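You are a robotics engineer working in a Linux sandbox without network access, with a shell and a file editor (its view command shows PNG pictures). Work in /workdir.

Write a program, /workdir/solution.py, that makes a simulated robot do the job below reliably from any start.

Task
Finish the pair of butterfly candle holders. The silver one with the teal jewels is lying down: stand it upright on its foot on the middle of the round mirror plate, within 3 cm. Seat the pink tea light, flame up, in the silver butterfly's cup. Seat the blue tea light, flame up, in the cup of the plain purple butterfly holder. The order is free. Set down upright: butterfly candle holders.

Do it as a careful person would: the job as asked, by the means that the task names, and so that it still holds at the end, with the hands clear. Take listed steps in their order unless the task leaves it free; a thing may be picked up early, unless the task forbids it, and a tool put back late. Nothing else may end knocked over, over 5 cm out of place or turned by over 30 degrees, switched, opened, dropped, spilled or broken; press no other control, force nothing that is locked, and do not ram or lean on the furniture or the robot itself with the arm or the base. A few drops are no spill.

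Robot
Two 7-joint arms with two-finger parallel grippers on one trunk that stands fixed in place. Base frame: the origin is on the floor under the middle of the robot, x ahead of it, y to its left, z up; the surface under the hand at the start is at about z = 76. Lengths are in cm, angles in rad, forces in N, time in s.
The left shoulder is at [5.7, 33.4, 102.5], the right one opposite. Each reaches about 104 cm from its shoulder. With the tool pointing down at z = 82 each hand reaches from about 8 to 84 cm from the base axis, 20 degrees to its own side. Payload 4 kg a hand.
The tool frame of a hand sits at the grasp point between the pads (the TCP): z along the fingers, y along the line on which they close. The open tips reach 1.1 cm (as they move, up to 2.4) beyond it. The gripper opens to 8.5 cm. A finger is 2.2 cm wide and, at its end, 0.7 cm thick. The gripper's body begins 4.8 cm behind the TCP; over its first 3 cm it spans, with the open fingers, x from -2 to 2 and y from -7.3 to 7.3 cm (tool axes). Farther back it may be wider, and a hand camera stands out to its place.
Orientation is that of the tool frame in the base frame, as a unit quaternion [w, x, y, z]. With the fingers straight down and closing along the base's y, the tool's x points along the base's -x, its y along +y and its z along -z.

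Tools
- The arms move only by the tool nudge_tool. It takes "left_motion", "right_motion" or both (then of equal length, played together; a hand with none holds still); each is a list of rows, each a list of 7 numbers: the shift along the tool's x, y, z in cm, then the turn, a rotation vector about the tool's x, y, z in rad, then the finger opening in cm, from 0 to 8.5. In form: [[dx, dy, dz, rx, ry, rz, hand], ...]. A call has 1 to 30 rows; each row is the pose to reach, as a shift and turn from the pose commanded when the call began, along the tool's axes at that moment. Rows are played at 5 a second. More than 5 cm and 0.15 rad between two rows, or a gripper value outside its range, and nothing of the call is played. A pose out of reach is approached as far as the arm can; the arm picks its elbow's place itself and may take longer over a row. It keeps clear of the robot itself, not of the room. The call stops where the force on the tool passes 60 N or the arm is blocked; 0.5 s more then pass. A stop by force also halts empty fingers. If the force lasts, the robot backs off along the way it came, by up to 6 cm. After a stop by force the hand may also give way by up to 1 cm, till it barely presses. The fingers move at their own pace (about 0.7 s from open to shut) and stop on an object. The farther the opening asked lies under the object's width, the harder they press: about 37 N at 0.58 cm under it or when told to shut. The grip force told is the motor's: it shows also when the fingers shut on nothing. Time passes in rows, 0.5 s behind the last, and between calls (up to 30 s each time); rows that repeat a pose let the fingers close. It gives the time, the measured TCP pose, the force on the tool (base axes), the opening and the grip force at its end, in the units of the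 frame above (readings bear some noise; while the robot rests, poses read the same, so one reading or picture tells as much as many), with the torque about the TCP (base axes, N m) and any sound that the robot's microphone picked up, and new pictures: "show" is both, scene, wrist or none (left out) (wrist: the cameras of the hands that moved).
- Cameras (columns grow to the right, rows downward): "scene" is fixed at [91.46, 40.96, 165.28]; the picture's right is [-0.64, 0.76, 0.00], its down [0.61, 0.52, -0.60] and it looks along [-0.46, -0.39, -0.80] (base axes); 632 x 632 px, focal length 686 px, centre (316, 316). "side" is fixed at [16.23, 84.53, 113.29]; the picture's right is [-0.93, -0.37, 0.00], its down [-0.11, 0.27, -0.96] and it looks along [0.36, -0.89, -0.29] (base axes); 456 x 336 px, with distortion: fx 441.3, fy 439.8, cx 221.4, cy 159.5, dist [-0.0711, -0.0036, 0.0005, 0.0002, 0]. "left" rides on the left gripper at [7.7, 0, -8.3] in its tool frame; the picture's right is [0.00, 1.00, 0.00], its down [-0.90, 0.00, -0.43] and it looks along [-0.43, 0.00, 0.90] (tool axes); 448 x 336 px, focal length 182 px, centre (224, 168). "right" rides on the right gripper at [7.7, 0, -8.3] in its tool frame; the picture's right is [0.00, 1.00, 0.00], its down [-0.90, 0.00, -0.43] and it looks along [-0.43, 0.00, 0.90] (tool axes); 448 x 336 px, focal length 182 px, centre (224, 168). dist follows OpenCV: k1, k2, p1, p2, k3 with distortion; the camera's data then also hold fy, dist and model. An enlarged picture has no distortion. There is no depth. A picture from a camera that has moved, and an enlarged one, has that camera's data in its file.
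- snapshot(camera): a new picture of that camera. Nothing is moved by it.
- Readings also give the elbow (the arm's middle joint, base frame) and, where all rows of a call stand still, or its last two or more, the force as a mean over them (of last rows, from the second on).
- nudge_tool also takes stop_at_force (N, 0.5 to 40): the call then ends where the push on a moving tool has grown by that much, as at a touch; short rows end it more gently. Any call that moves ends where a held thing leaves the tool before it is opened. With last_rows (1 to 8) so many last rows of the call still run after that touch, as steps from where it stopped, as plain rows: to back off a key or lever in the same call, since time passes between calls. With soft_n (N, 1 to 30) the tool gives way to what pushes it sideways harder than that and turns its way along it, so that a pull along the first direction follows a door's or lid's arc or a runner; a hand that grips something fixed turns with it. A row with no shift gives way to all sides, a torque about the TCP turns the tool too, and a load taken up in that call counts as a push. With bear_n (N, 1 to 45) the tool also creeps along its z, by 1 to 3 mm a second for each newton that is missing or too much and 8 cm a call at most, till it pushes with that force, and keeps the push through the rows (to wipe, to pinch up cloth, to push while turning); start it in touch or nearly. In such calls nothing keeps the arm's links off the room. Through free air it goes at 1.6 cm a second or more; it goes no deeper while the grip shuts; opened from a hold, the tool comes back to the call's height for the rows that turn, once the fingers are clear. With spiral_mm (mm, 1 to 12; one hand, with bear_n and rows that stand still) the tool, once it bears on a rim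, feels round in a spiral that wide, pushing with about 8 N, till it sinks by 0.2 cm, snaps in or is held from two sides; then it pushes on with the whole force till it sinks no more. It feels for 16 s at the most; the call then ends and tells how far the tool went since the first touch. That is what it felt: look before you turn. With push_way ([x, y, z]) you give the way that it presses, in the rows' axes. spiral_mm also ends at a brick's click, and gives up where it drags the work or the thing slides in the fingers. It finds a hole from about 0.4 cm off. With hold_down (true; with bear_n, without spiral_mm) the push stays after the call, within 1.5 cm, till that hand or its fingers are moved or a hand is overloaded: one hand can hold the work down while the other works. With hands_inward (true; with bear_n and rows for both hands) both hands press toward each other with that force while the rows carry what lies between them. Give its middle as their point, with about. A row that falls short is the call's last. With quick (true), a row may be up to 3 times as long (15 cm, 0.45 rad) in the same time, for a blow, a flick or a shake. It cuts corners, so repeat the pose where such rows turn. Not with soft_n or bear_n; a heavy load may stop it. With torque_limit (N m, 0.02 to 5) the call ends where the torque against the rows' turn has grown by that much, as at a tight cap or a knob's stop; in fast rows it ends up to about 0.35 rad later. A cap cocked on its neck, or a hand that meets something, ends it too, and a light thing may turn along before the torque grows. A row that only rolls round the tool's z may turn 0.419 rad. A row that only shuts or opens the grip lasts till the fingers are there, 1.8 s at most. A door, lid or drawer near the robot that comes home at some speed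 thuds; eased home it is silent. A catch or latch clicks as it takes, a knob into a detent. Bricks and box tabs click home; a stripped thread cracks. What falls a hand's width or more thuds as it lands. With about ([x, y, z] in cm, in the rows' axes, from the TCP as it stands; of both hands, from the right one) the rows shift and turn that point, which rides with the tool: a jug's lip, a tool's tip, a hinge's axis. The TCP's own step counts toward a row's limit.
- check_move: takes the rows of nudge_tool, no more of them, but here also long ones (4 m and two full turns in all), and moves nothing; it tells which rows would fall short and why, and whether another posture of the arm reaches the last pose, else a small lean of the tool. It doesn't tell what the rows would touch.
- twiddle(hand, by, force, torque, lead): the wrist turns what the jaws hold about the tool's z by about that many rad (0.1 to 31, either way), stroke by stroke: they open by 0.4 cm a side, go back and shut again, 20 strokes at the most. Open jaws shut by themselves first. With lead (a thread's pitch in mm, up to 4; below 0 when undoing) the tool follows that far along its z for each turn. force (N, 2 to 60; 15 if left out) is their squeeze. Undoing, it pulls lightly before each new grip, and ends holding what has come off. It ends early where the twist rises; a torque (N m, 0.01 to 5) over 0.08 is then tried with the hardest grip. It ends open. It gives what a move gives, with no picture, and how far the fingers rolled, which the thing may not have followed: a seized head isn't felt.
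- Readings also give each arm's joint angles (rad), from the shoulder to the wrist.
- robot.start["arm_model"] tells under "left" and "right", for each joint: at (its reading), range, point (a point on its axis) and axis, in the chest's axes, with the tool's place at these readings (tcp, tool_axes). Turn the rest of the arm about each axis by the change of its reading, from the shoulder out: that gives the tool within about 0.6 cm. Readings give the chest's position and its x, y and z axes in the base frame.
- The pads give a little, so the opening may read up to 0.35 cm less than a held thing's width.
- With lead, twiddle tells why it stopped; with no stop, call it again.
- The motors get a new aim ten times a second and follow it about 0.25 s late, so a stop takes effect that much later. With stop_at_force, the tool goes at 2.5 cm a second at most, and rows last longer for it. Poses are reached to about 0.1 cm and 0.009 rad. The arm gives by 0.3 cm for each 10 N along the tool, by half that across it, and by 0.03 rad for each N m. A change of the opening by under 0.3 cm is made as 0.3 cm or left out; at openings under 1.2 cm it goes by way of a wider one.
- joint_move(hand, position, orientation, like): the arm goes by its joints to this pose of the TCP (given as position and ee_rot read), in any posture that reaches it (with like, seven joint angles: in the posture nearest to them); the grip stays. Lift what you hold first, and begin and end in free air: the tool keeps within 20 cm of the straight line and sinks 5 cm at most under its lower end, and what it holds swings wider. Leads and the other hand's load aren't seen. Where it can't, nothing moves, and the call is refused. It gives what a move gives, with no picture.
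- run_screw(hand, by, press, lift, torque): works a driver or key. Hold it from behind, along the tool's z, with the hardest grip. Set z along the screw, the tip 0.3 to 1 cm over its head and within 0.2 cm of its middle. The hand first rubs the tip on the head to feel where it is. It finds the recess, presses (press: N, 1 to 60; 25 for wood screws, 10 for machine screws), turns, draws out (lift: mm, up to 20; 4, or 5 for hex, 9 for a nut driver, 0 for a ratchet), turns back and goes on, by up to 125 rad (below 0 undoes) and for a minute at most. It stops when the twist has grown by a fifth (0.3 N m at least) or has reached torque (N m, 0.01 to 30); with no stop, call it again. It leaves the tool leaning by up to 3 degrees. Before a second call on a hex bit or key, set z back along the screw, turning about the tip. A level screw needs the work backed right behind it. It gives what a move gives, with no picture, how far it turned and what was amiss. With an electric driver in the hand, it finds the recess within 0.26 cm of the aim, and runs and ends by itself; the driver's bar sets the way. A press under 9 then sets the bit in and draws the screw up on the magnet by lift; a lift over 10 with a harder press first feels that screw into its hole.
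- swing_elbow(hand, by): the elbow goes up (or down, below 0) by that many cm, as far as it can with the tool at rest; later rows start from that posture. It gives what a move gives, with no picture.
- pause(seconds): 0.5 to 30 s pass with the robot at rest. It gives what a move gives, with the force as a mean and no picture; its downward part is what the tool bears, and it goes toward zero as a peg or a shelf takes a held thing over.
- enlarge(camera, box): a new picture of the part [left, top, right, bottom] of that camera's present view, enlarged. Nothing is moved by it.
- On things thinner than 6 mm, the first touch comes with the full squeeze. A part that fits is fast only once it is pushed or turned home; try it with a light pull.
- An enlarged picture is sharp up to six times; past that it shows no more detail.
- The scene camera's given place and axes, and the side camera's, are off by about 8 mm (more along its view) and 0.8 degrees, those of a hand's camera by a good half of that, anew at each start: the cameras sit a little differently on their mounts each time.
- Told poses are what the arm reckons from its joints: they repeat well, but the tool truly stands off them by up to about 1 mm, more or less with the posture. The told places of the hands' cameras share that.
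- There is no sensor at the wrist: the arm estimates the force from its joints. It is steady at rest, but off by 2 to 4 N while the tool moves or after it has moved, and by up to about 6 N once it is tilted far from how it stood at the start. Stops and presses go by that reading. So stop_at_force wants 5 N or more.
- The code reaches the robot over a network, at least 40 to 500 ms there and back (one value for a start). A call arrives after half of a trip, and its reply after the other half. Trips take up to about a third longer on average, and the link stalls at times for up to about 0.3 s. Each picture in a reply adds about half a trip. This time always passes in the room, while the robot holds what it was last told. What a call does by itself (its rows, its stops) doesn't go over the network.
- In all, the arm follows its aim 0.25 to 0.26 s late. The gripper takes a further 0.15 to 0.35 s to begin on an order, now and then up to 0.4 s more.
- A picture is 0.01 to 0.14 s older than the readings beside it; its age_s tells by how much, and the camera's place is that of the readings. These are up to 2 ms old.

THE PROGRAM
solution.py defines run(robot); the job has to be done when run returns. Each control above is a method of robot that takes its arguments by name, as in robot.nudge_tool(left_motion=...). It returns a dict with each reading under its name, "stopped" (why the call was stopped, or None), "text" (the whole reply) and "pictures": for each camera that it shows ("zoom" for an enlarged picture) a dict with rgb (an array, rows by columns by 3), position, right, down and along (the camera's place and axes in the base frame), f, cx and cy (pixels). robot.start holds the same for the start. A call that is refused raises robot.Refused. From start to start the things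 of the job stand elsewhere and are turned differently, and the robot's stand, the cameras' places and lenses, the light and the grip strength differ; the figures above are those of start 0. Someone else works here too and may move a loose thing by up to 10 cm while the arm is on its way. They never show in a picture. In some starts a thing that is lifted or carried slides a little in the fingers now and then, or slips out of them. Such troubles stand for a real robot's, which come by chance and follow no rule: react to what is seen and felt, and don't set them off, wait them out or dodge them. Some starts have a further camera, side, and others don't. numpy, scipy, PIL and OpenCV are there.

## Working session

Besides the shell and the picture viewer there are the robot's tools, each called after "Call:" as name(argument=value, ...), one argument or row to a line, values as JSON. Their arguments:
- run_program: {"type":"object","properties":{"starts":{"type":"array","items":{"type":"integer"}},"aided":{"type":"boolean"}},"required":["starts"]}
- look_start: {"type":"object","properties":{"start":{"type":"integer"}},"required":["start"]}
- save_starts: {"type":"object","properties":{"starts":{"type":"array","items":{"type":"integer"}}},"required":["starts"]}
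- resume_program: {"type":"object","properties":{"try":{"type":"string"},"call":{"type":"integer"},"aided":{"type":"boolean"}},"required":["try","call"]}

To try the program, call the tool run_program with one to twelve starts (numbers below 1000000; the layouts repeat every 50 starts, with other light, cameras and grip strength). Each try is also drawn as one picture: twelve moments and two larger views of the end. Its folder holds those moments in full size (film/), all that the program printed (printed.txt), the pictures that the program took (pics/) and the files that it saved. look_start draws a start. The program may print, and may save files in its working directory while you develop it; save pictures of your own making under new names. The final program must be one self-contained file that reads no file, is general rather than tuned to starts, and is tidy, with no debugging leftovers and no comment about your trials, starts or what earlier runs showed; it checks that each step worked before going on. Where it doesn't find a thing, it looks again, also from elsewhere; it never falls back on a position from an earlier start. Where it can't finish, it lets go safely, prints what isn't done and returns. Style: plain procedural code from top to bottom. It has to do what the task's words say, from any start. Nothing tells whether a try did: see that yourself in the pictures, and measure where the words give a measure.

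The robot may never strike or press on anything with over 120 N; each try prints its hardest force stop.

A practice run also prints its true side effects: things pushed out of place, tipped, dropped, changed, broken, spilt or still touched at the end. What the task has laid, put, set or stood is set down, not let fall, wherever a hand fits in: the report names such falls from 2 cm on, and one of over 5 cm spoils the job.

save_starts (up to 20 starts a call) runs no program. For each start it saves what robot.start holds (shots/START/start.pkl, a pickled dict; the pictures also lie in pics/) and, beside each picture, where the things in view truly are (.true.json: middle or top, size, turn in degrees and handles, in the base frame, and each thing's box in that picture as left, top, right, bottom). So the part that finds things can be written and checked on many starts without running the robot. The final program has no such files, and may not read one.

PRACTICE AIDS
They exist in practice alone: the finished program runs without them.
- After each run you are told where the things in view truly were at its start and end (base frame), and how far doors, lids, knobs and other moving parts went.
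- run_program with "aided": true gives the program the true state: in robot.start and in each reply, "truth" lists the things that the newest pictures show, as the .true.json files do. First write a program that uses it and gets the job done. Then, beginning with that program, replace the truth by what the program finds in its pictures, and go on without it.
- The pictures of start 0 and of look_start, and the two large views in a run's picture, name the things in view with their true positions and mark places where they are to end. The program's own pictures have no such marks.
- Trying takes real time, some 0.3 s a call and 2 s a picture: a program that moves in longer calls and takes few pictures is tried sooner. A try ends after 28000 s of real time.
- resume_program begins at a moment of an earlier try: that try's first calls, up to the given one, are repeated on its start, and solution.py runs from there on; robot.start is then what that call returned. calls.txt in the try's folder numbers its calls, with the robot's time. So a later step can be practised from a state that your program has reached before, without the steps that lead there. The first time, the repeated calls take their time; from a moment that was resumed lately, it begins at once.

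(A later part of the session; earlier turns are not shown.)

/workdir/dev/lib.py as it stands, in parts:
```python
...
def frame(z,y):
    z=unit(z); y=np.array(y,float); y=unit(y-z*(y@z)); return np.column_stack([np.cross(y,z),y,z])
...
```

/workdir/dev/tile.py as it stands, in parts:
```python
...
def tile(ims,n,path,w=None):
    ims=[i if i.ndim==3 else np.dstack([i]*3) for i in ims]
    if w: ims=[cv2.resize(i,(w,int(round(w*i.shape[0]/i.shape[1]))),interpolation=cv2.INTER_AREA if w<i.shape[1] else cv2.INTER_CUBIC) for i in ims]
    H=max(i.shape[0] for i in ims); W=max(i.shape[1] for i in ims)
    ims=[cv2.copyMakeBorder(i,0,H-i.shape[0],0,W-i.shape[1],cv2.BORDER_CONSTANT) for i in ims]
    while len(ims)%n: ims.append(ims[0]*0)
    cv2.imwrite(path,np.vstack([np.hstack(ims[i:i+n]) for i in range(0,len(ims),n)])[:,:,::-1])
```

View /workdir/runs/007_start0/film.png

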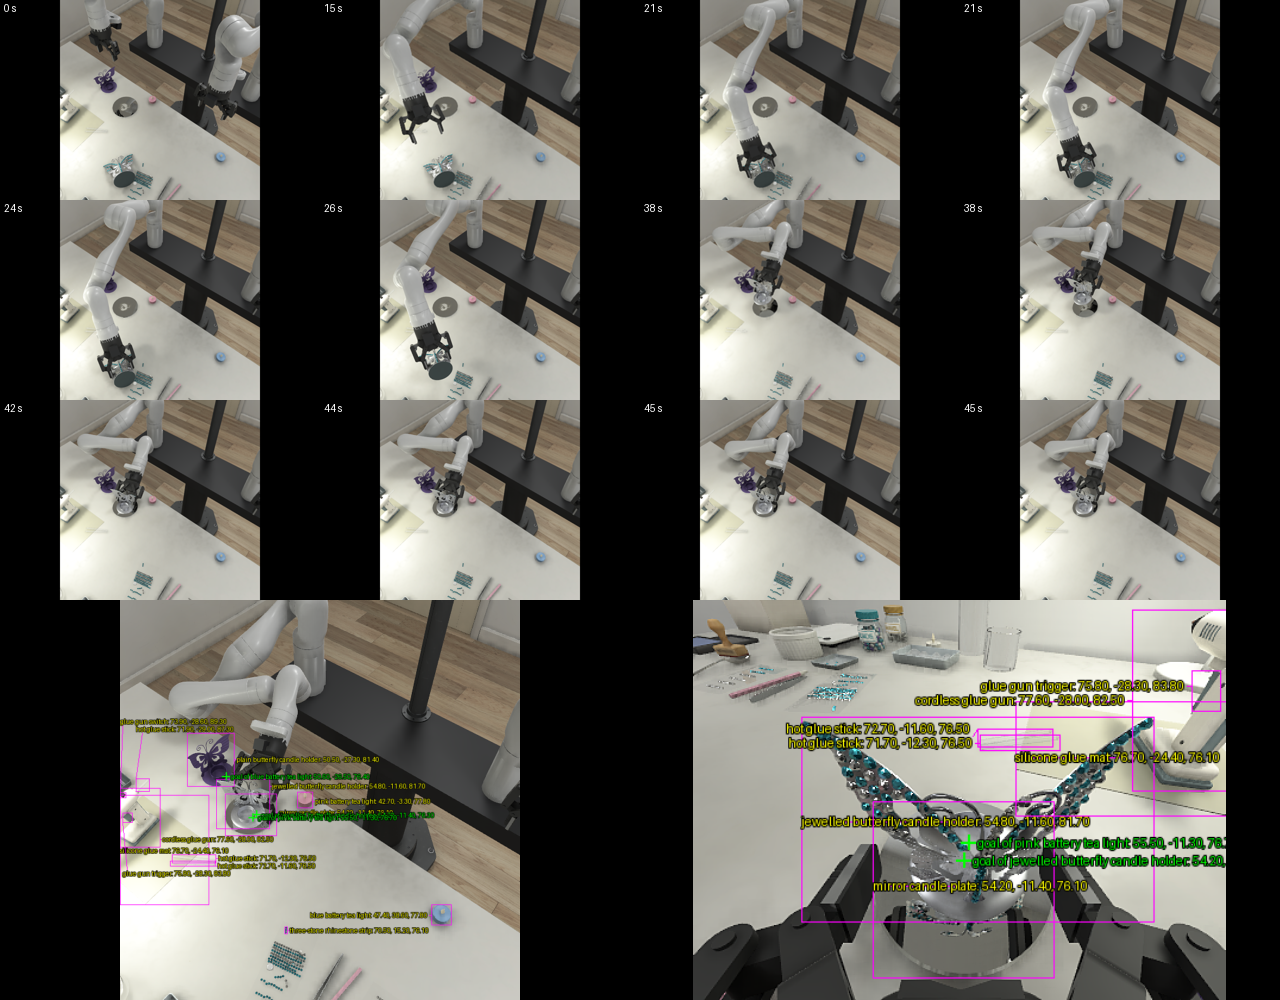

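```bash
cd /workdir/dev; ls ../runs/007_start0/pics/*.png | xargs -n1 basename | tr '\n' ' '; cat > pics.py <<'E'
import sys,cv2,glob,tile
d=sys.argv[1]; n=int(sys.argv[2]); w=int(sys.argv[3]); ims=[]
for a in sys.argv[4:]:
    for f in sorted(glob.glob(f'../runs/{d}*/pics/{a}*.png')):
        im=cv2.imread(f)[:,:,::-1].copy(); cv2.putText(im,f.split('/')[-1][:-4],(3,14),0,0.5,(255,0,0),1); ims.append(im)
tile.tile(ims,n,'a.png',w)
E
python3 pics.py 007 4 448 '00[1-9]_[rz]' '0[12]?_[rz]'
```

```text
000_left.png 000_right.png 000_scene.png 000_side.png 004_right.png 006_right.png 008_scene.png 009_zoom.png 010_zoom.png 013_right.png 014_zoom.png 015_zoom.png 016_scene.png 017_right.png 018_scene.png 021_right.png 023_scene.png 025_zoom.png 026_right.png 027_scene.png 030_scene.png 031_right.png 032_scene.png 
```

View /workdir/dev/a.png

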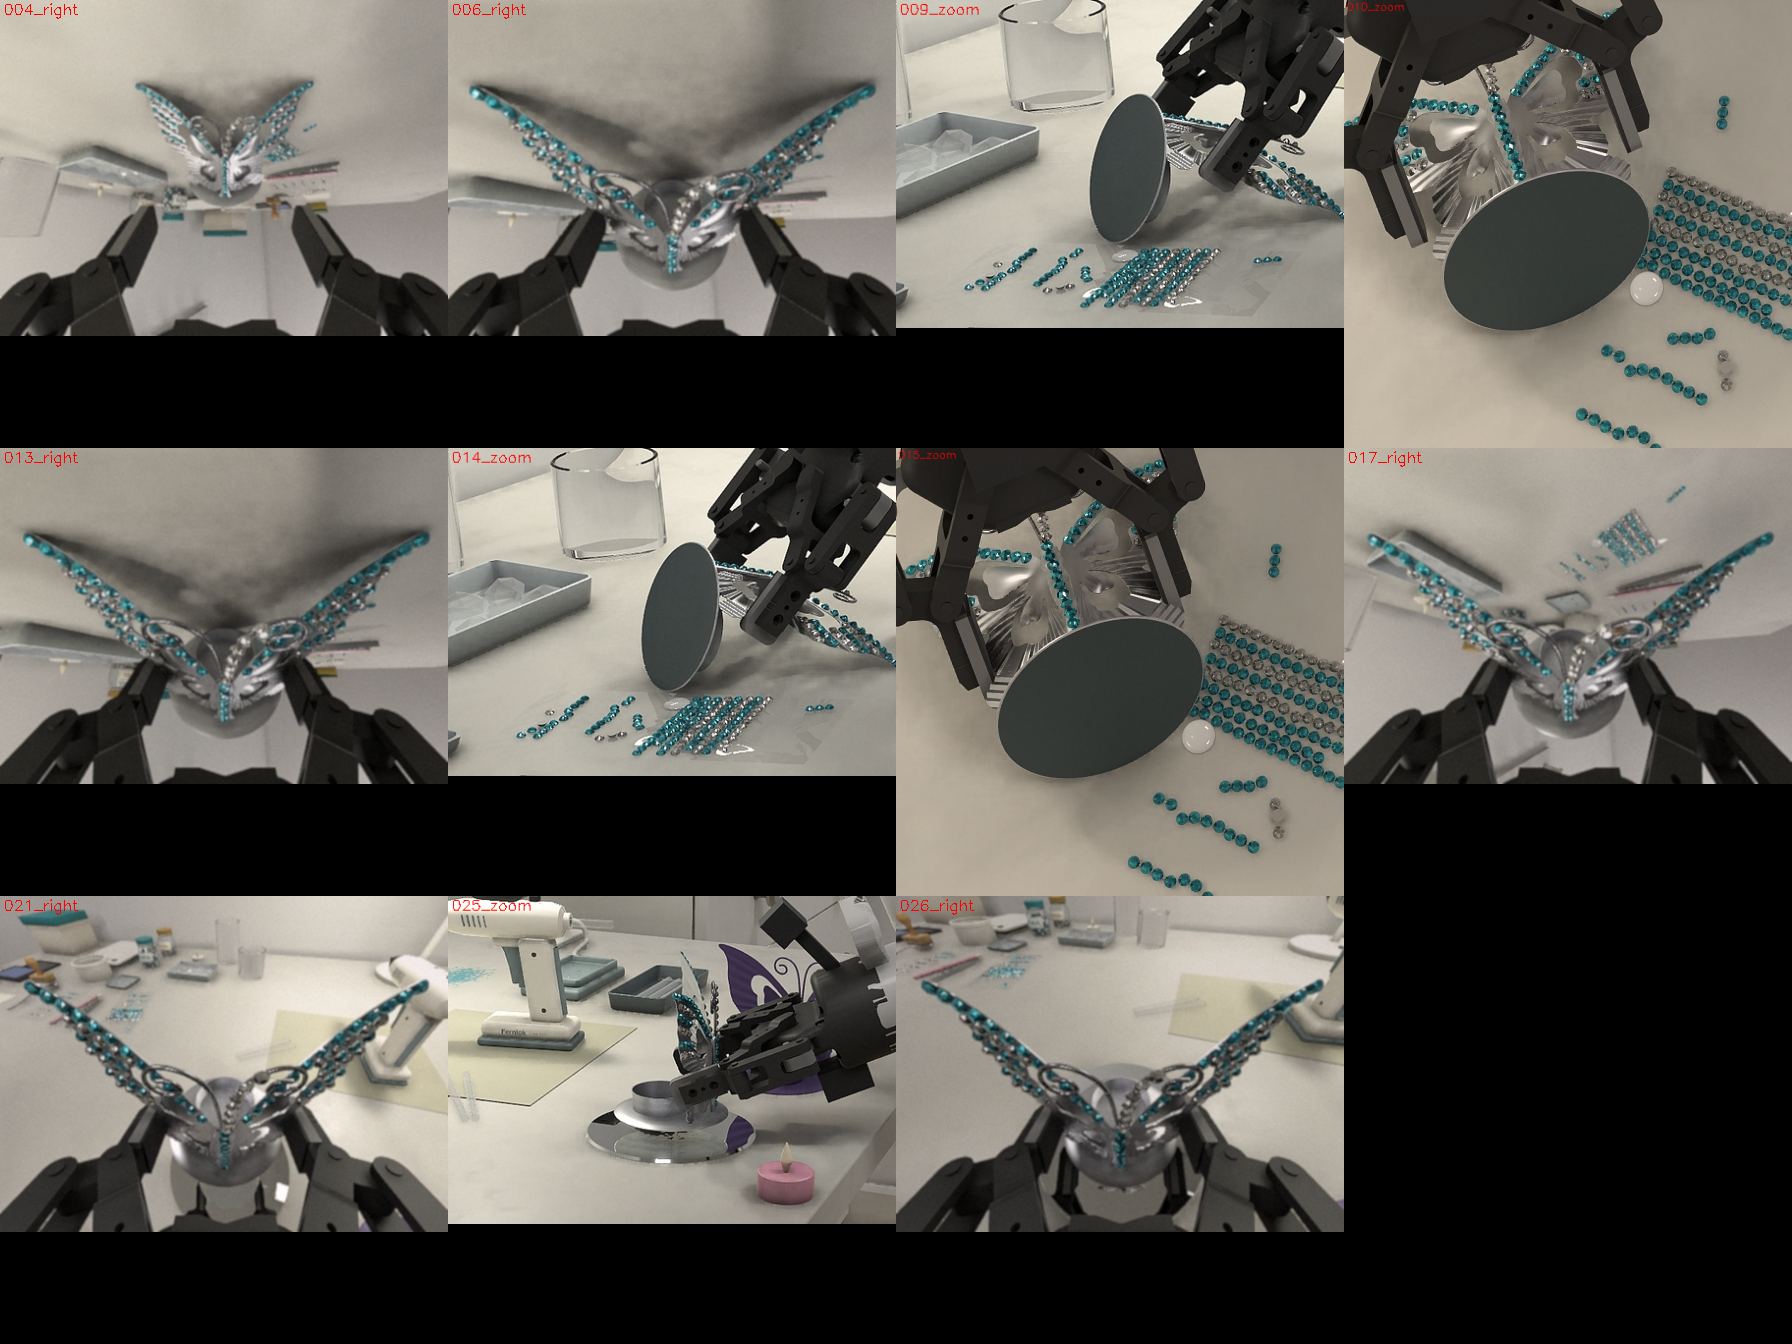

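```bash
cd /workdir/dev; cat > kin.py <<'E'
import numpy as np
from scipy.spatial.transform import Rotation as Rot
def fk(m,q):
    q=np.atleast_2d(q); n=len(q)
    R=np.tile(np.eye(3),(n,1,1)); t=np.zeros((n,3)); pts=[]; axes=[]
    for i in range(7):
        a=np.array(m['axis'][i]); a=a/np.linalg.norm(a); p=np.array(m['point'][i])+[0,0,102.47]
        pts.append(R@p+t); axes.append(R@a)
        K=np.cross(np.eye(3),a); d=(q[:,i]-m['at'][i])[:,None,None]
        R=R@(np.eye(3)+np.sin(d)*K+(1-np.cos(d))*(K@K)); t=pts[-1]-R@p
    return R@(np.array(m['tcp'])+[0,0,102.47])+t,R@np.array(m['tool_axes']).T,np.stack(pts,1),np.stack(axes,1)
def jac(m,q):
    p,R,P,A=fk(m,q); return np.concatenate([np.cross(A,p[:,None]-P)/100,A],2).transpose(0,2,1)
E
cat > k1.py <<'E'
import pickle,re,numpy as np,kin
from scipy.spatial.transform import Rotation as Rot
np.set_printoptions(precision=3,suppress=True,linewidth=150)
d=pickle.load(open('../shots/0/start.pkl','rb')); m=d['arm_model']['right']
for run in ('005','007'):
  prev=np.array(m['at'])
  for l in open(f'../runs/{run}_start0/printed.txt'):
    if 'go right' not in l: continue
    q=np.array(eval(re.search(r'q (\[.*?\])',l).group(1)))
    if l.startswith('go') and abs(q-prev).max()>0.05:
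        p0,R0,_,_=kin.fk(m,prev); p1,R1,_,_=kin.fk(m,q); x=prev.copy(); w=Rot.from_matrix(R1[0]@R0[0].T).as_rotvec()
        for s in np.linspace(0,1,101)[1:].tolist()+[1,1]:
            p,R,_,_=kin.fk(m,x); Rt=Rot.from_rotvec(w*s).as_matrix()@R0[0]
            e=np.r_[(p0[0]+(p1[0]-p0[0])*s-p[0])/100,Rot.from_matrix(Rt@R[0].T).as_rotvec()]
            x=x+np.linalg.pinv(kin.jac(m,x)[0])@e
        print(q,'diff',q-x, p1[0], l[9:32])
    prev=q
c=d['pictures']['scene']
for u,v,z in((220,137,74),(300,93,74),(632,372,74),(466,178,74),(35,131,76),(632,522,76)):
    r=c['along']+(u-316)/c['f']*c['right']+(v-316)/c['f']*c['down']; print(c['position']+r*(z-c['position'][2])/r[2])
import json,glob
for s in range(0,50,5):
    T={}
    for f in glob.glob(f'../shots/{s}/pics/*.true.json'):
        for t in json.load(open(f))['things']: T[t['name']]=t
    J=np.array(T['jewelled butterfly candle holder']['centre']); d=pickle.load(open(f'../shots/{s}/start.pkl','rb'))
    g=T.get('cordless glue gun'); print(s,g and (np.array(g['centre'])-J,g['yaw']),d['left_position'],d['right_position'],d['chest position'],round(d['pictures']['left']['f']),round(d['pictures']['right']['f']),d['pictures']['left']['rgb'].shape,'dist' in d['pictures']['left'],'dist' in d['pictures']['scene'])
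E
python3 k1.py
```

```text
[-0.469  0.721 -1.037  1.525  0.635  1.265  2.489] diff [ 0.001 -0.002  0.004  0.    -0.003 -0.002  0.002] [ 53.494 -27.285  94.389] [ 53.5 -27.3  94.5] err
[-0.513  0.866 -1.33   1.545  0.852  1.403  3.063] diff [-0.021  0.062 -0.102 -0.001  0.079  0.061 -0.061] [ 52.656 -25.196  94.545] [ 52.59 -25.15  94.5 ] 
[-0.415  1.396 -2.061  1.581  1.367  2.051  3.06 ] diff [ 0.112  0.488 -0.645  0.003  0.465  0.606 -0.307] [ 51.504 -24.696  94.466] [ 50.5 -24.3  94.5] err
[-0.634  1.023 -1.567  1.569  1.028  1.566  1.4  ] diff [-0.05  -0.236  0.304 -0.002 -0.223 -0.289  0.146] [ 52.571 -29.577  94.454] [ 52.59 -29.45  94.5 ] 
[-0.681  0.904 -1.454  1.634  0.904  1.442  0.707] diff [-0.     0.004 -0.006 -0.     0.004  0.004 -0.004] [ 50.485 -30.337  94.442] [ 50.5 -30.3  94.5] err
[-0.679  0.785 -1.342  1.691  0.791  1.328  0.124] diff [-0.002  0.006 -0.009 -0.     0.007  0.006 -0.006] [ 48.758 -29.731  94.497] [ 48.73 -29.73  94.5 ] 
[-0.595  0.958 -1.724  1.463  0.965  1.754  2.173] diff [-0.024 -0.079  0.106 -0.001 -0.079 -0.09   0.064] [ 50.478 -27.313 102.602] [ 50.5 -27.3 102.5] err
[-0.599  0.977 -1.7    1.515  0.986  1.71   2.143] diff [-0.001 -0.003  0.004 -0.    -0.003 -0.003  0.002] [ 50.488 -27.332 100.447] [ 50.5 -27.3 100.5] err
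[-1.367  1.595 -1.422  1.491  0.436  1.271  1.59 ] diff [ 0.001 -0.01   0.014  0.    -0.015 -0.005  0.013] [ 48.147 -42.833  84.656] [ 48.31 -42.86  84.76] 
[-1.368  1.408 -1.553  1.48   0.307  1.346  1.463] diff [ 0.     0.002 -0.002 -0.     0.002  0.001 -0.002] [ 48.298 -42.746  96.791] [ 48.31 -42.86  96.76] 
[-0.939  0.688 -1.536  1.663  0.689  1.473  2.475] diff [-0.    -0.006  0.007  0.    -0.006 -0.005  0.006] [ 44.993 -34.99  101.911] [ 45 -35 102] err [ 0.0
[ 0.325  1.038  0.024  1.063 -0.981  0.682 -1.674] diff [-0.002  0.    -0.005 -0.     0.005 -0.002 -0.002] [75.899  6.418 86.113] [75.99  6.38 85.86] err
[ 0.372  1.157  0.049  0.915 -0.967  0.682 -1.73 ] diff [-0.     0.    -0.001 -0.     0.001 -0.    -0.   ] [77.586  9.607 82.331] [77.54  9.56 82.33] err
[ 0.393  1.23   0.058  0.82  -0.963  0.688 -1.765] diff [-0.     0.    -0.001 -0.     0.001 -0.    -0.   ] [78.377 11.546 80.208] [78.47 11.47 80.21] err
[ 0.417  1.103  0.134  0.777 -0.892  0.819 -1.941] diff [-0.002 -0.    -0.005 -0.     0.006 -0.002 -0.002] [78.488 11.438 90.075] [78.47 11.47 90.21] err
[-0.29   1.77  -1.513  2.529 -0.213 -1.913  1.534] diff [-1.145  0.855 -1.978 -0.039 -0.168 -0.5    1.98 ] [ 53.139 -11.693  87.557] [ 52.59 -11.98  87.51] 
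[-0.353  1.899 -1.25   2.496  0.07  -1.841  1.545] diff [ 0.001 -0.002  0.002  0.    -0.001 -0.    -0.003] [ 52.556 -12.142  80.902] [ 52.59 -11.98  81.01] 
[-0.361  1.916 -1.199  2.473  0.117 -1.815  1.527] diff [ 0.003 -0.009  0.007  0.    -0.002 -0.001 -0.013] [ 52.591 -11.898  79.485] [ 52.59 -11.98  79.01] 
[-0.377  2.075 -1.354  2.52   0.152 -1.859  1.801] diff [-0.045  0.177 -0.147 -0.001  0.046  0.021  0.254] [ 51.488 -12.056  80.772] [ 45.66 -14.47  82.51] 
[ 16.31  -48.423  74.   ]
[ -5.773 -45.648  74.   ]
[15.416 41.659 74.   ]
[-5.899 -2.658 74.   ]
[ 40.958 -76.704  76.   ]
[39.232 51.814 76.   ]
0 (array([ -0.3, -38.3,   4.7]), 10.0) [46.53, 28.12, 101.81] [49.54, -22.38, 101.15] [0.0, -0.0, 102.47] 182 182 (336, 448, 3) False False
5 (array([ -0.3, -38.3,   4.7]), 10.0) [50.01, 21.38, 106.1] [49.44, -22.41, 100.61] [-0.0, 0.02, 102.48] 182 182 (336, 448, 3) False False
10 None [45.42, 29.83, 109.15] [43.8, -14.13, 104.74] [-0.01, -0.01, 102.49] 182 182 (336, 448, 3) False False
15 None [47.64, 26.18, 102.85] [43.95, -13.7, 107.47] [0.01, 0.01, 102.48] 182 182 (336, 448, 3) False False
20 None [48.39, 24.73, 101.97] [43.74, -14.35, 107.38] [0.0, 0.0, 102.48] 182 182 (336, 448, 3) False False
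25 (array([ -0.3, -38.3,   4.7]), 10.0) [44.39, 12.06, 105.22] [48.58, -24.37, 103.72] [0.02, 0.0, 102.48] 182 182 (336, 448, 3) False False
30 None [49.36, 22.82, 103.93] [52.55, -13.82, 102.42] [-0.02, -0.0, 102.48] 182 182 (336, 448, 3) False False
35 (array([ -0.3, -38.3,   4.7]), 10.0) [43.07, 16.12, 109.71] [44.11, -31.79, 105.31] [-0.0, -0.02, 102.48] 182 182 (336, 448, 3) False False
40 (array([ -0.3, -38.3,   4.7]), 10.0) [42.77, 16.85, 108.48] [50.33, -20.61, 105.12] [-0.0, 0.01, 102.48] 182 182 (336, 448, 3) False False
45 (array([ -0.3, -38.3,   4.7]), 10.0) [49.87, 21.68, 104.75] [49.05, -23.43, 106.45] [0.01, 0.01, 102.48] 182 182 (336, 448, 3) False False
```

```bash
cd /workdir/dev; cat > p1_base.py <<'E'
"""Stand the silver butterfly holder on the mirror plate and seat both tea lights.

Lengths are in cm and angles in rad.  A pose is a pair (position, rotation matrix).
A holder's frame has its origin under the middle of the foot, x along the wings,
y from the wings toward the cup and z up.
"""
from types import SimpleNamespace

import cv2
import numpy as np
from scipy import ndimage
from scipy.optimize import least_squares
from scipy.spatial import cKDTree
from scipy.spatial.transform import Rotation

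HANDS = ("left", "right")
UP = np.array([0.0, 0.0, 1.0])
TABLE_Z = 76.0
OPEN = 8.5

# Shapes of the things.
MIRROR_RADIUS, MIRROR_HEIGHT = 6.35, 0.3
LIGHT_RADIUS, LIGHT_HEIGHT, FLAME_HEIGHT = 1.9, 1.8, 3.7
FOOT_RADIUS = 4.25
CUP_Y, CUP_RADIUS, CUP_FLOOR, CUP_RIM = 0.8, 2.11, 0.4, 1.745
WING_HINGE_Y, WING_FOLD = -3.08, np.radians(24)
WING_OUTLINE = np.array([
    (0, 0.4), (0, 5.8), (0.45, 5.4), (1, 6.3), (2, 7.5), (3, 8.55), (4, 9.45), (5, 10.05), (6, 10.45),
    (6.9, 10.68), (6.95, 10.5), (6.4, 9.8), (6.22, 9.1), (6.2, 8), (6.05, 7), (5.85, 6), (5.1, 4.85),
    (4.3, 4.4), (3.65, 4.05), (3.95, 3.5), (4.05, 2.7), (3.85, 1.95), (4.35, 1.7), (4.58, 1.15),
    (4.4, 0.6), (3.9, 0.25), (3.3, 0.4), (3, 0.85), (2.2, 0.45), (1.3, 0.35)])

S = SimpleNamespace()  # the robot, its newest readings and what has been found


class Setback(Exception):
    """A step did not work out; the caller looks again and retries."""


# ---------------------------------------------------------------- geometry

def unit(v):
    return v / np.linalg.norm(v, axis=-1, keepdims=True)


def turn(axis, angle):
    return Rotation.from_euler(axis, angle).as_matrix()


def rotvec(R):
    return Rotation.from_matrix(R).as_rotvec()


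def rotmat(w):
    return Rotation.from_rotvec(w).as_matrix()


def compose(a, b):
    return a[0] + a[1] @ b[0], a[1] @ b[1]


def invert(a):
    return -a[1].T @ a[0], a[1].T


def apply(pose, points):
    return np.asarray(points, float) @ pose[1].T + pose[0]


def shifted(pose, shift):
    return pose[0] + shift, pose[1]


def backed(pose, distance):
    """The tool pose drawn back along the fingers."""
    return pose[0] - distance * pose[1][:, 2], pose[1]


def tool_rotation(heading, lean):
    """Fingers down, their tips swung by `lean` toward `heading`, the camera's side."""
    return turn("z", heading) @ turn("y", -lean) @ np.diag([1.0, -1.0, -1.0])


def between(a, b, count):
    """`count` evenly spaced poses after a, the last one being b."""
    share = np.arange(1, count + 1)[:, None] / count
    return list(zip(a[0] + share * (b[0] - a[0]), a[1] @ rotmat(share * rotvec(a[1].T @ b[1]))))


def steps_along(start, waypoints, step, swing):
    poses = []
    for goal in waypoints:
        count = max(np.linalg.norm(goal[0] - start[0]) / step, np.linalg.norm(rotvec(start[1].T @ goal[1])) / swing, 1)
        poses += between(start, goal, int(np.ceil(count)))
        start = goal
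    return poses


def circle(radius, centre=(0, 0, 0), count=48, start=0.0, end=2 * np.pi):
    angle = start + (end - start) * (np.arange(count) + 0.5) / count
    return np.column_stack([radius * np.cos(angle), radius * np.sin(angle), 0 * angle]) + centre


def on_wing(flat, side, behind=0.0):
    """Points (out from the body, up) of a wing, in the holder's frame."""
    out, up = np.asarray(flat, float).T
    c, s = np.cos(WING_FOLD), np.sin(WING_FOLD)
    return np.column_stack([side * (out * c + behind * s), WING_HINGE_Y + out * s - behind * c, up])


def holder_cloud():
    """Points that cover a holder's surface."""
    grid = np.mgrid[0:7:0.8, 0.5:11:0.8].reshape(2, -1).T
    outline = WING_OUTLINE.astype(np.float32)
    flat = np.vstack([WING_OUTLINE, [p for p in grid if cv2.pointPolygonTest(outline, tuple(p), False) > 0]])
    feelers = [(side * x, -3.1, z) for side in (1, -1) for x, z in ((0.2, 7), (0.5, 8.5), (1.4, 9.6), (2.2, 8.9))]
    return np.vstack([on_wing(flat, 1), on_wing(flat, -1), feelers, circle(FOOT_RADIUS, count=28),
                      circle(CUP_RADIUS, (0, CUP_Y, CUP_RIM), 14)])


HOLDER_CLOUD = holder_cloud()
LIGHT_CLOUD = np.vstack([circle(LIGHT_RADIUS, count=12), circle(LIGHT_RADIUS, (0, 0, LIGHT_HEIGHT), 12),
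                         [(0, 0, FLAME_HEIGHT)]])

E
cat > p2_motion.py <<'E'

# ---------------------------------------------------------------- kinematics and clearance

# Balls (x, y, z, radius) that cover the hand, in the tool frame; the fingers are added by opening.
HAND_BALLS = np.array(
    [(0, 0, z, 4.3) for z in (-26, -21, -16.5, -12.5)]
    + [(8.2, 0, -9.6, 2.0), (5, 0, -11.3, 1.2), (-4.3, 0, -9.8, 2.3)]
    + [(x, side * y, z, r) for side in (1, -1) for x, y, z, r in
       ((5.5, 2.5, -15.5, 2.8), (0, 1.8, -7, 2.5), (0, 5.6, -7.3, 1.8))])
# Boxes (low corner, high corner) of the trunk: its beam, its pole and the two arm mounts.
TRUNK_BOXES = np.array([[(-7, -48, 60), (17, 48, 74)], [(-10, -4, 74), (-1, 4, 200)],
                        [(1, 28, 74), (11, 38, 107)], [(1, -38, 74), (11, -28, 107)]], float)


def forward(hand, q):
    """TCP, tool rotation, joint places and joint axes for an array of postures."""
    model = S.robot.start["arm_model"][hand]
    chest = np.array(S.robot.start["chest position"])
    R, t = np.tile(np.eye(3), (len(q), 1, 1)), np.zeros((len(q), 3))
    places, axes = [], []
    for i in range(7):
        axis, point = unit(np.array(model["axis"][i])), chest + model["point"][i]
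        places.append(R @ point + t)
        axes.append(R @ axis)
        K, angle = np.cross(np.eye(3), axis), (q[:, i] - model["at"][i])[:, None, None]
        R = R @ (np.eye(3) + np.sin(angle) * K + (1 - np.cos(angle)) * (K @ K))
        t = places[-1] - R @ point
    return R @ (chest + model["tcp"]) + t, R @ np.transpose(model["tool_axes"]), np.stack(places, 1), np.stack(axes, 1)


def joint_range(hand):
    return np.transpose(S.robot.start["arm_model"][hand]["range"])


def step_toward(hand, q, p, R, damping):
    """One least-motion step of the postures q toward the poses (p, R), and how far off they were."""
    tcp, tool, places, axes = forward(hand, q)
    error = np.hstack([(p - tcp) / 50, Rotation.from_matrix(R @ tool.transpose(0, 2, 1), assume_valid=True).as_rotvec()
                       if False else rotvec(R @ tool.transpose(0, 2, 1))])
    J = np.concatenate([np.cross(axes, tcp[:, None] - places) / 50, axes], 2)
    move = (J @ np.linalg.solve(J.transpose(0, 2, 1) @ J + damping * np.eye(6), error[..., None]))[..., 0]
    move /= np.maximum(1, np.abs(move).max(1, keepdims=True) / 0.6)
    return np.clip(q + move, *joint_range(hand)), np.linalg.norm(error, axis=1)


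def finger_balls(gap):
    half = gap / 2
    return np.array([(0, side * y, z, r) for side in (1, -1) for y, z, r in
                     ((0.3 * gap + 3.9, -4, 1.7), (half + 1, -2, 1.5), (half + 0.5, 0.3, 1.1))])


def arm_balls(hand, q, gap, load=None):
    """Centres and radii of balls that cover the arm, the hand and the points `load` in the tool frame."""
    tcp, tool, places, _ = forward(hand, q)
    upper = places[:, 1, None] + np.linspace(0.4, 1, 5)[:, None] * (places[:, 3, None] - places[:, 1, None])
    fore = places[:, 3, None] + np.linspace(0.2, 1, 5)[:, None] * (places[:, 5, None] - places[:, 3, None])
    local = np.vstack([HAND_BALLS, finger_balls(gap)])
    if load is not None:
        local = np.vstack([local, np.column_stack([load, np.full(len(load), 0.2)])])
    centres = np.concatenate([upper, fore, tcp[:, None] + local[:, :3] @ tool.transpose(0, 2, 1)], 1)
    return centres, np.r_[[5.5] * 4, 6.5, [5.2] * 5, local[:, 3]]


def box_distance(points, box):
    outside = np.maximum(box[0] - points, points - box[1])
    return np.linalg.norm(np.maximum(outside, 0), axis=-1) + np.minimum(outside.max(-1), 0)


def room_boxes():
    """Space to keep out of behind the free strip along the table's edge: the glue gun, the lamp, the jars."""
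    x = S.table_edge
    return np.array([[(x + 26, -44, 70), (x + 48, -24, 90)], [(x + 33, -52, 114), (x + 90, -25, 120)],
                     [(x + 52, -80, 70), (x + 90, 80, 92)]], float)


def thing_points(ignore):
    clouds = [apply(pose, HOLDER_CLOUD if name in ("silver", "purple") else LIGHT_CLOUD)
              for name, pose in S.things.items() if name != "mirror" and name not in ignore]
    return np.vstack(clouds + [np.zeros((1, 3))])


def comfort(hand, q, gap, ignore=(), load=None):
    """For each posture: 1 where it is well clear of everything and of the joints' ends, below 0 where it collides."""
    centres, radii = arm_balls(hand, q, gap, load)
    other = HANDS[hand == "left"]
    other_centres, other_radii = arm_balls(other, S.planned.get(other, joints(other))[None], OPEN)
    bulk = 10 + len(HAND_BALLS)
    room = np.where(centres[:, :bulk, 0] > S.table_edge - 8, centres[:, :bulk, 2] - TABLE_Z - radii[:bulk], 9)
    gaps = [room[:, :10] / 6, room[:, 10:] / 2, (centres[:, bulk:, 2] - TABLE_Z) / 0.2 + 1]
    gaps += [(box_distance(centres, box) - radii) / 3 for box in room_boxes()]
    gaps += [(box_distance(centres[:, 4:], box) - radii[4:]) / 5 for box in TRUNK_BOXES]
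    gaps.append((cKDTree(thing_points(ignore)).query(centres, distance_upper_bound=14)[0] - radii)
                / np.where(np.arange(len(radii)) < 10, 5, 2.5))
    gaps.append((cKDTree(other_centres[0]).query(centres)[0] - other_radii.max() - radii) / 6)
    own = np.linalg.norm(centres[:, :4, None] - centres[:, None, 10:bulk], axis=-1).min(1)
    gaps.append((own - 5.5 - radii[10:bulk]) / 4)
    low, high = joint_range(hand)
    gaps.append(np.minimum(q - low, high - q) / 0.25)
    return np.minimum(np.hstack(gaps).min(1), 1)


def postures_for(hand, pose, count=60):
    """Distinct postures that reach the pose."""
    q = np.random.default_rng(0).uniform(*joint_range(hand), (count, 7)) * (0.5, 0.5, 0.7, 1, 0.7, 1, 1)
    q[:, 1] = np.abs(q[:, 1])
    q[0] = joints(hand)
    for damping in [0.02] * 14 + [1e-4] * 8:
        q, error = step_toward(hand, q, *pose, damping)
    q = q[error < 0.005]
    return q[np.unique(np.round(q / 0.35), axis=0, return_index=True)[1]]


def follow(hand, q, poses):
    """The postures that the arm passes from each q along the poses, and whether it keeps up with ease."""
    path, ease = [], np.ones(len(q))
    for pose in poses:
        last = q
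        for _ in range(3):
            q, error = step_toward(hand, q, *pose, 1e-4)
        ease = np.minimum(ease, np.minimum(2.5 - np.abs(q - last).max(1) / 0.25, 2 - error / 0.01))
        path.append(q)
    return np.stack(path, 1), ease


def rate(hand, q, start, legs):
    """Worst comfort from each posture q at `start` along legs of (waypoints, opening, ignore, load); end postures."""
    score = np.ones(len(q))
    for waypoints, gap, ignore, load in legs:
        alive = score > -0.5
        if not alive.any():
            break
        path, ease = follow(hand, q[alive], [start] + steps_along(start, waypoints, 3.0, 0.15))
        clear = comfort(hand, path.reshape(-1, 7), gap, ignore, load).reshape(len(path), -1).min(1)
        score[alive] = np.minimum(score[alive], np.minimum(ease, clear))
        q, start = q.copy(), waypoints[-1]
        q[alive] = path[:, -1]
    return score, q


def best_posture(hand, start, legs):
    """Score and posture at `start` from which the legs are best driven."""
    q = postures_for(hand, start)
    if len(q) == 0:
        return -9, None
    score = rate(hand, q, start, legs)[0]
    elbow = forward(hand, q)[2][:, 3, 2]
    liking = score - 0.02 * np.linalg.norm(q - joints(hand), axis=1) + 0.003 * np.minimum(elbow - 125, 0)
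    return liking.max(), q[liking.argmax()]


# ---------------------------------------------------------------- motion

def joints(hand):
    return np.array(S.reading[hand + "_joint angles"], float)


def tool_pose(hand, reading=None):
    reading = reading or S.reading
    w, x, y, z = reading[hand + "_ee_rot"]
    return np.array(reading[hand + "_position"], float), Rotation.from_quat([x, y, z, w]).as_matrix()


def note_reading(hand, reading, aim):
    """Keep the readings and the pose that the hand was last told; return why it stopped, if it did."""
    S.reading = reading
    actual = tool_pose(hand)
    reached = np.linalg.norm(actual[0] - aim[0]) < 0.4 and np.linalg.norm(rotvec(actual[1].T @ aim[1])) < 0.03
    S.aim[hand] = aim if reached and not reading["stopped"] else actual
    return reading["stopped"]


def move(hand, waypoints, gap=None, step=3.0, swing=0.1, **options):
    """Drive the tool along straight lines through the waypoints; return why it stopped, if it did."""
    if gap is not None:
        S.gap[hand] = gap
    poses = steps_along(S.aim[hand], waypoints, step, swing)
    for first in range(0, len(poses), 30):
        chunk, back = poses[first:first + 30], invert(S.aim[hand])
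        local = [compose(back, pose) for pose in chunk]
        rows = [np.r_[p, rotvec(R), S.gap[hand]].tolist() for p, R in local]
        try:
            stopped = note_reading(hand, S.robot.nudge_tool(**{hand + "_motion": rows}, **options), chunk[-1])
        except S.robot.Refused as refusal:
            return str(refusal)
        if stopped:
            return stopped
        if np.linalg.norm(S.aim[hand][0] - chunk[-1][0]) > 1.5:
            return "out of reach"
    return None


def glide(hand, waypoints, **options):
    """A move that has to get through."""
    stopped = move(hand, waypoints, **options)
    if stopped:
        raise Setback(f"the {hand} arm stopped: {stopped}")


def set_fingers(hand, gap):
    """Open or shut the fingers where the tool stands; return their opening."""
    move(hand, [S.aim[hand]] * 3, gap)
    return S.reading[hand + "_finger_gap"]


def joint_route(hand, goal, ignore, load):
    """A clear way in joint space from the present posture to the goal, by at most one stop on the way."""
    start, share = joints(hand), np.linspace(0, 1, 13)[1:, None]
    rng = np.random.default_rng(0)
    spread = rng.normal(size=(150, 7)) * rng.uniform(0.1, 0.7, (150, 1))
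    stops = (start + goal) / 2 + np.vstack([np.zeros(7), spread])
    stops = np.clip(stops, *(joint_range(hand) + [[0.3], [-0.3]]))[:, None]
    routes = np.concatenate([start + share * (stops - start), stops + share * (goal - stops)], 1)
    clear = comfort(hand, routes.reshape(-1, 7), S.gap[hand], ignore, load).reshape(len(routes), -1)
    tcp = forward(hand, routes.reshape(-1, 7))[0].reshape(len(routes), -1, 3)
    length = np.linalg.norm(np.diff(tcp, axis=1), axis=2).sum(1)
    best = np.argmax(clear.min(1) + clear.mean(1) - 0.002 * length - 0.05 * np.linalg.norm(stops[:, 0] - stops[0], axis=1))
    if clear[best].min() < min(0.1, clear[best, 0] - 0.05):
        raise Setback(f"no clear way for the {hand} arm")
    return np.vstack([start, routes[best]])


def travel(hand, goal, pose, ignore=(), load=None):
    """Take the arm by its joints to the posture `goal`, which has the tool at `pose`."""
    route = joint_route(hand, goal, ignore, load)
    tcp, tool, _, _ = forward(hand, route)
    at = 0
    while at < len(route) - 1:
        to = at + 1
        while to < len(route) - 1:
            line = np.linspace(route[at], route[to + 1], to + 2 - at)
            chord = np.linspace(tcp[at], tcp[to + 1], to + 2 - at)
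            if (np.abs(line - route[at:to + 2]).max() > 0.05 or np.abs(route[to + 1] - route[at]).max() > 2.0
                    or np.linalg.norm(chord - tcp[at:to + 2], axis=1).max() > 4.0):
                break
            to += 1
        aim = pose if to == len(route) - 1 else (tcp[to], tool[to])
        x, y, z, w = Rotation.from_matrix(aim[1]).as_quat().tolist()
        try:
            reading = S.robot.joint_move(hand=hand, position=aim[0].tolist(), orientation=[w, x, y, z],
                                         like=route[to].tolist())
        except S.robot.Refused as refusal:
            raise Setback(f"the {hand} arm cannot travel: {refusal}") from None
        if note_reading(hand, reading, aim):
            raise Setback(f"the {hand} arm stopped: {reading['stopped']}")
        print("   travel", hand, to, np.round(joints(hand) - route[to], 2), reading["time_s"])  # DEBUG
        at = to

E
python3 - <<'E'
import re
s=open('p2_motion.py').read()
s=s.replace("""Rotation.from_matrix(R @ tool.transpose(0, 2, 1), assume_valid=True).as_rotvec()
                       if False else rotvec(""","rotvec(")
open('p2_motion.py','w').write(s)
E
cat > off.py <<'E'
import pickle,json,glob,time,sys,os
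src=''.join(open(f).read() for f in sorted(glob.glob('/workdir/dev/p[0-9]_*.py')))
exec(src)
np.set_printoptions(precision=2,suppress=True,linewidth=160)
def truth_of(s):
    T={}
    for f in glob.glob(f'/workdir/shots/{s}/pics/*.true.json'):
        for t in json.load(open(f))['things']:
            if 'centre' in t: T[t['name']]=t
    return T
NAMES={'silver':'jewelled butterfly candle holder','purple':'plain butterfly candle holder','mirror':'mirror candle plate','pink':'pink battery tea light','blue':'blue battery tea light'}
def poses_of(T):
    out={}
    for k,n in NAMES.items():
        if n not in T: continue
        t=T[n]; R=Rotation.from_euler('ZX',[t['yaw'],-t['tilt']],degrees=True).as_matrix()
        out[k]=(np.array(t['centre'])-R[:,2]*{'silver':5.35,'purple':5.35,'mirror':0.15}.get(k,1.85),R)
    return out
def load(s):
    d=pickle.load(open(f'/workdir/shots/{s}/start.pkl','rb'))
    S.robot=SimpleNamespace(start=d); S.reading=d; S.things=poses_of(truth_of(s)); S.table_edge=S.things['silver'][0][0]-40.1
    S.planned={}; S.gap={h:8.5 for h in HANDS}; S.aim={h:tool_pose(h) for h in HANDS}
E
cat > k2.py <<'E'
exec(open('off.py').read())
for s in (0,11,12,13,28,38,47):
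    load(s)
    park=postures_for('left',(np.array([25,60,105.]),tool_rotation(np.pi,0))); S.planned['left']=park[np.argmin(np.linalg.norm(park-joints('left'),axis=1))]
    a=np.radians(22)
    G=(np.array([0,-1.43,3.1]),tool_rotation(np.pi/2,np.pi/2-a)); G=backed(G,0.3)
    g=compose(S.things['silver'],G); ld=apply(invert(G),HOLDER_CLOUD[::4])
    t=time.time()
    print(s,S.things['mirror'][0],S.things.get('purple',[0])[0],'grasp',best_posture('right',backed(g,10),[([g,shifted(g,5*UP)],8.5,['silver'],None)]))
    o1=[];o2=[]
    for psi in range(-120,150,20):
        P=compose((S.things['mirror'][0]+0.3*UP,turn('z',np.radians(psi-90))),G)
        legs2=[([P],7.4,['silver'],ld),([backed(P,7),shifted(backed(P,7),8*UP)],8.5,['silver'],None)]
        o1.append(best_posture('right',shifted(P,7*UP),legs2)[0])
        o2.append(best_posture('right',backed(g,10),[([g],8.5,['silver'],None),([shifted(backed(g,3),5*UP),shifted(P,7*UP)],7.4,['silver'],ld)]+legs2)[0])
    print('  place',np.array(o1)); print('  chain',np.array(o2),time.time()-t)
E
python3 k2.py
```

```text
0 [ 54.2  -11.4   75.95] [ 50.5  -27.3   76.05] grasp (np.float64(0.9368321916117957), array([ 0.31,  1.  ,  0.03,  1.1 ,  2.16, -0.7 ,  1.49]))
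  place [-9.   -9.    0.05  0.32 -0.47 -0.02 -0.02 -9.   -0.77 -1.25 -0.79 -1.35 -1.76 -1.86]
  chain [-103.82  -35.09    0.11    0.34   -0.47   -0.03   -0.07   -2.13   -0.63   -1.28   -0.81   -1.37   -0.8   -11.51] 2.773975372314453
11 [53.1   6.1  75.95] [ 61.5  -14.2   76.05] grasp (np.float64(0.9159640869840976), array([ 0.37,  1.13,  0.29,  0.82,  2.03, -0.9 ,  1.4 ]))
  place [-9.   -9.   -9.   -4.67  0.32  0.34  0.35  0.35  0.    0.37  0.08 -0.89 -0.84 -9.56]
  chain [-127.53 -120.55  -84.45   -0.87    0.32    0.3     0.3     0.32   -0.06    0.32    0.04   -0.94   -0.86  -77.53] 2.7636606693267822
12 [ 53.5  -13.3   75.95] [ 50.7  -45.2   76.05] grasp (np.float64(0.9260805979428484), array([ 0.14,  1.07,  0.03,  0.94,  2.22, -0.87,  1.52]))
  place [-9.   -9.    0.29  0.32  0.33  0.34 -0.93 -9.   -1.11  0.35  0.   -0.09 -0.96 -1.78]
  chain [-68.58 -30.23   0.33   0.33   0.32   0.31  -0.87  -6.41  -3.83   0.33  -0.03  -0.12  -0.59 -25.38] 2.6411292552948
13 [64.9  -9.5  75.95] [ 58.5  -33.8   76.05] grasp (np.float64(0.9221781724221814), array([ 0.22,  1.09,  0.04,  0.89,  2.23, -0.84,  1.43]))
  place [-9.   -9.   -9.    0.31  0.34  0.35  0.36  0.29  0.36 -0.59 -0.25 -1.35 -9.   -9.  ]
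  chain [-138.51 -106.89  -65.2     0.33    0.32    0.31    0.34    0.23    0.32   -0.64   -0.29   -1.37  -50.26 -100.73] 2.6110591888427734
28 [42.5  -2.8  75.95] [ 49.2  -38.2   76.05] grasp (np.float64(0.9430474321628675), array([ 0.16,  0.88, -0.14,  1.39,  2.13, -0.57,  1.69]))
  place [ -9.    -9.   -36.58   0.31   0.33   0.33   0.19  -9.    -9.    -9.     0.35   0.1   -0.63  -1.13]
  chain [-0.81 -0.81 -0.81  0.34  0.33  0.33  0.19 -0.81 -0.81 -0.81  0.37  0.08 -0.65 -0.81] 2.6778228282928467
38 [41.   12.9  75.95] [ 42.   -15.8   76.05] grasp (np.float64(0.942984337355064), array([ 0.43,  0.91,  0.2 ,  1.34,  1.87, -0.7 ,  1.72]))
  place [-9.   -9.   -9.   -9.   -0.73 -0.63  0.35  0.35 -0.09 -1.15 -0.57 -0.25  0.35  0.37]
  chain [-0.92 -0.92 -0.92 -0.92 -0.62 -0.62  0.33  0.23 -0.69 -0.92 -0.58 -0.26  0.33  0.37] 2.6249215602874756
47 [ 51.1  -20.7   75.95] [ 56.8  -44.2   76.05] grasp (np.float64(0.9352727811513586), array([ 0.31,  1.  ,  0.03,  1.1 ,  2.16, -0.7 ,  1.49]))
  place [ -9.    -3.57   0.31   0.33   0.33   0.32  -9.    -9.   -14.19   0.35  -0.22  -1.06  -0.84  -1.97]
  chain [-33.95  -3.74   0.33   0.33   0.32   0.27 -11.65 -20.87  -0.73   0.33  -0.25  -1.09  -0.76  -0.62] 2.4909839630126953
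```

```bash
cd /workdir; cat > dev/aid.py <<'E'
import pickle
np.set_printoptions(precision=2,suppress=True,linewidth=160)
NAMES={'silver':'jewelled butterfly candle holder','purple':'plain butterfly candle holder','mirror':'mirror candle plate','pink':'pink battery tea light','blue':'blue battery tea light'}
def poses_of(truth):
    T={t['name']:t for t in truth if 'centre' in t}; out={}
    for k,n in NAMES.items():
        if n not in T: continue
        t=T[n]; R=Rotation.from_euler('ZX',[t['yaw'],-t['tilt']],degrees=True).as_matrix()
        out[k]=(np.array(t['centre'])-R[:,2]*{'silver':5.35,'purple':5.35,'mirror':0.15}.get(k,1.85),R)
    return out
def init(robot):
    S.robot=robot; S.reading=robot.start; S.things=poses_of(robot.start['truth']); S.table_edge=S.things['silver'][0][0]-40.1
    S.planned={}; S.gap={h:8.5 for h in HANDS}; S.aim={h:tool_pose(h) for h in HANDS}; S.log=[]
def shot(hand,X,rad,tag):
    p,R=tool_pose(hand); c0=S.robot.start['pictures'][hand]; H,W=c0['rgb'].shape[:2]
    if X is None: r=S.robot.snapshot(camera=hand); z=r['pictures'][hand]
    else:
        d=R.T@(X-p)-[7.7,0,-8.3]; D=d@[-0.432,0,0.902]; u=W/2+c0['f']*d[1]/D; v=H/2+c0['f']*(d@[-0.902,0,-0.432])/D
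        hh=min(rad*c0['f']/D,H/2); hw=hh*W/H; u=np.clip(u,hw,W-hw); v=np.clip(v,hh,H-hh)
        r=S.robot.enlarge(camera=hand,box=[int(u-hw),int(v-hh),int(u+hw),int(v+hh)]); z=r['pictures']['zoom']
    tr=poses_of(r['truth']); S.things.update(tr)
    S.log.append(dict(tag=tag,hand=hand,tool=(p,R),gap=S.reading[hand+'_finger_gap'],pic=z,truth=tr)); pickle.dump(S.log,open('log.pkl','wb'))
def go(hand,start,legs,ignore=()):
    sc,q=best_posture(hand,start,legs); print('plan',hand,round(sc,2),q)
    travel(hand,q,start,ignore)
def say(tag,h='right'): print(tag,S.reading[h+'_position'],'err',tool_pose(h)[0]-S.aim[h][0],'F',S.reading[h+'_force'],S.reading[h+'_finger_gap'],S.reading[h+'_grip_force'],S.reading['time_s'])
E
cat > dev/exp.py <<'E'
def run(robot):
    init(robot); h='right'
    go('left',(np.array([25,60,105.]),tool_rotation(np.pi,0)),[])
    Pp=S.things['purple']; cup=apply(Pp,[0,CUP_Y,CUP_FLOOR]); yaw=np.arctan2(Pp[1][1,1],Pp[1][0,1]); L=S.things['pink'][0]
    for variant,R in (('front',tool_rotation(yaw,-0.21)),('wing',tool_rotation(yaw+np.pi,0.21))):
        off=1.0*UP-2.2*R[:,2]
        g=(L+off,R); pl=(cup+off,R)
        go(h,shifted(g,8*UP),[([g],6,['pink'],None),([shifted(g,12*UP),shifted(pl,12*UP),pl],3.8,['pink','purple'],None)])
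        shot(h,L+UP*1.8,3.2,'light8'); 
        glide(h,[shifted(g,3*UP)],gap=6); shot(h,L+UP*1.8,3.2,'light3')
        print(move(h,[g],step=0.5,stop_at_force=6)); set_fingers(h,0); say('grip'); shot(h,L+UP*1.8,3.2,'gripped')
        glide(h,[shifted(g,12*UP),shifted(pl,12*UP)]); shot(h,cup+UP*1.3,4,'cup12'); shot(h,None,0,'full')
        glide(h,[shifted(pl,6*UP)]); shot(h,cup+UP*1.3,4,'cup6')
        glide(h,[shifted(pl,2.5*UP)]); shot(h,cup+UP*2,4,'cup2.5')
        for d in ([(0,0),(.1,0),(.2,0),(.3,0),(-.1,0),(-.2,0),(-.3,0),(0,.1),(0,.2),(0,.3),(0,-.1),(0,-.2),(0,-.3)] if variant=='front' else [(0,0)]):
            o=Pp[1]@[*d,0]
            glide(h,[shifted(pl,1.9*UP+o)]); st=move(h,[shifted(pl,o+0.2*UP)],step=0.15,stop_at_force=5)
            print(d,Pp[1].T@(tool_pose(h)[0]-pl[0]),S.reading[h+'_force'],bool(st))
            glide(h,[shifted(pl,1.9*UP+o)])
        shot(h,None,0,'full'); print(S.things['purple'][0],S.things['pink'])
        if variant=='front':
            glide(h,[shifted(pl,12*UP),shifted(g,12*UP),shifted(g,1*UP)]); move(h,[shifted(g,-0.3*UP)],step=0.2,stop_at_force=5); say('down'); set_fingers(h,6); glide(h,[shifted(g,10*UP)]); shot(h,None,0,'full'); L=S.things['pink'][0]
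        else:
            move(h,[shifted(pl,0.6*UP)],step=0.15,stop_at_force=5); set_fingers(h,5); glide(h,[shifted(pl,12*UP)]); shot(h,cup+UP*1.3,4,'seated'); print(S.things['pink'])
E
cat dev/p1_base.py dev/p2_motion.py dev/aid.py dev/exp.py > solution.py
```

```text
(no output)
```

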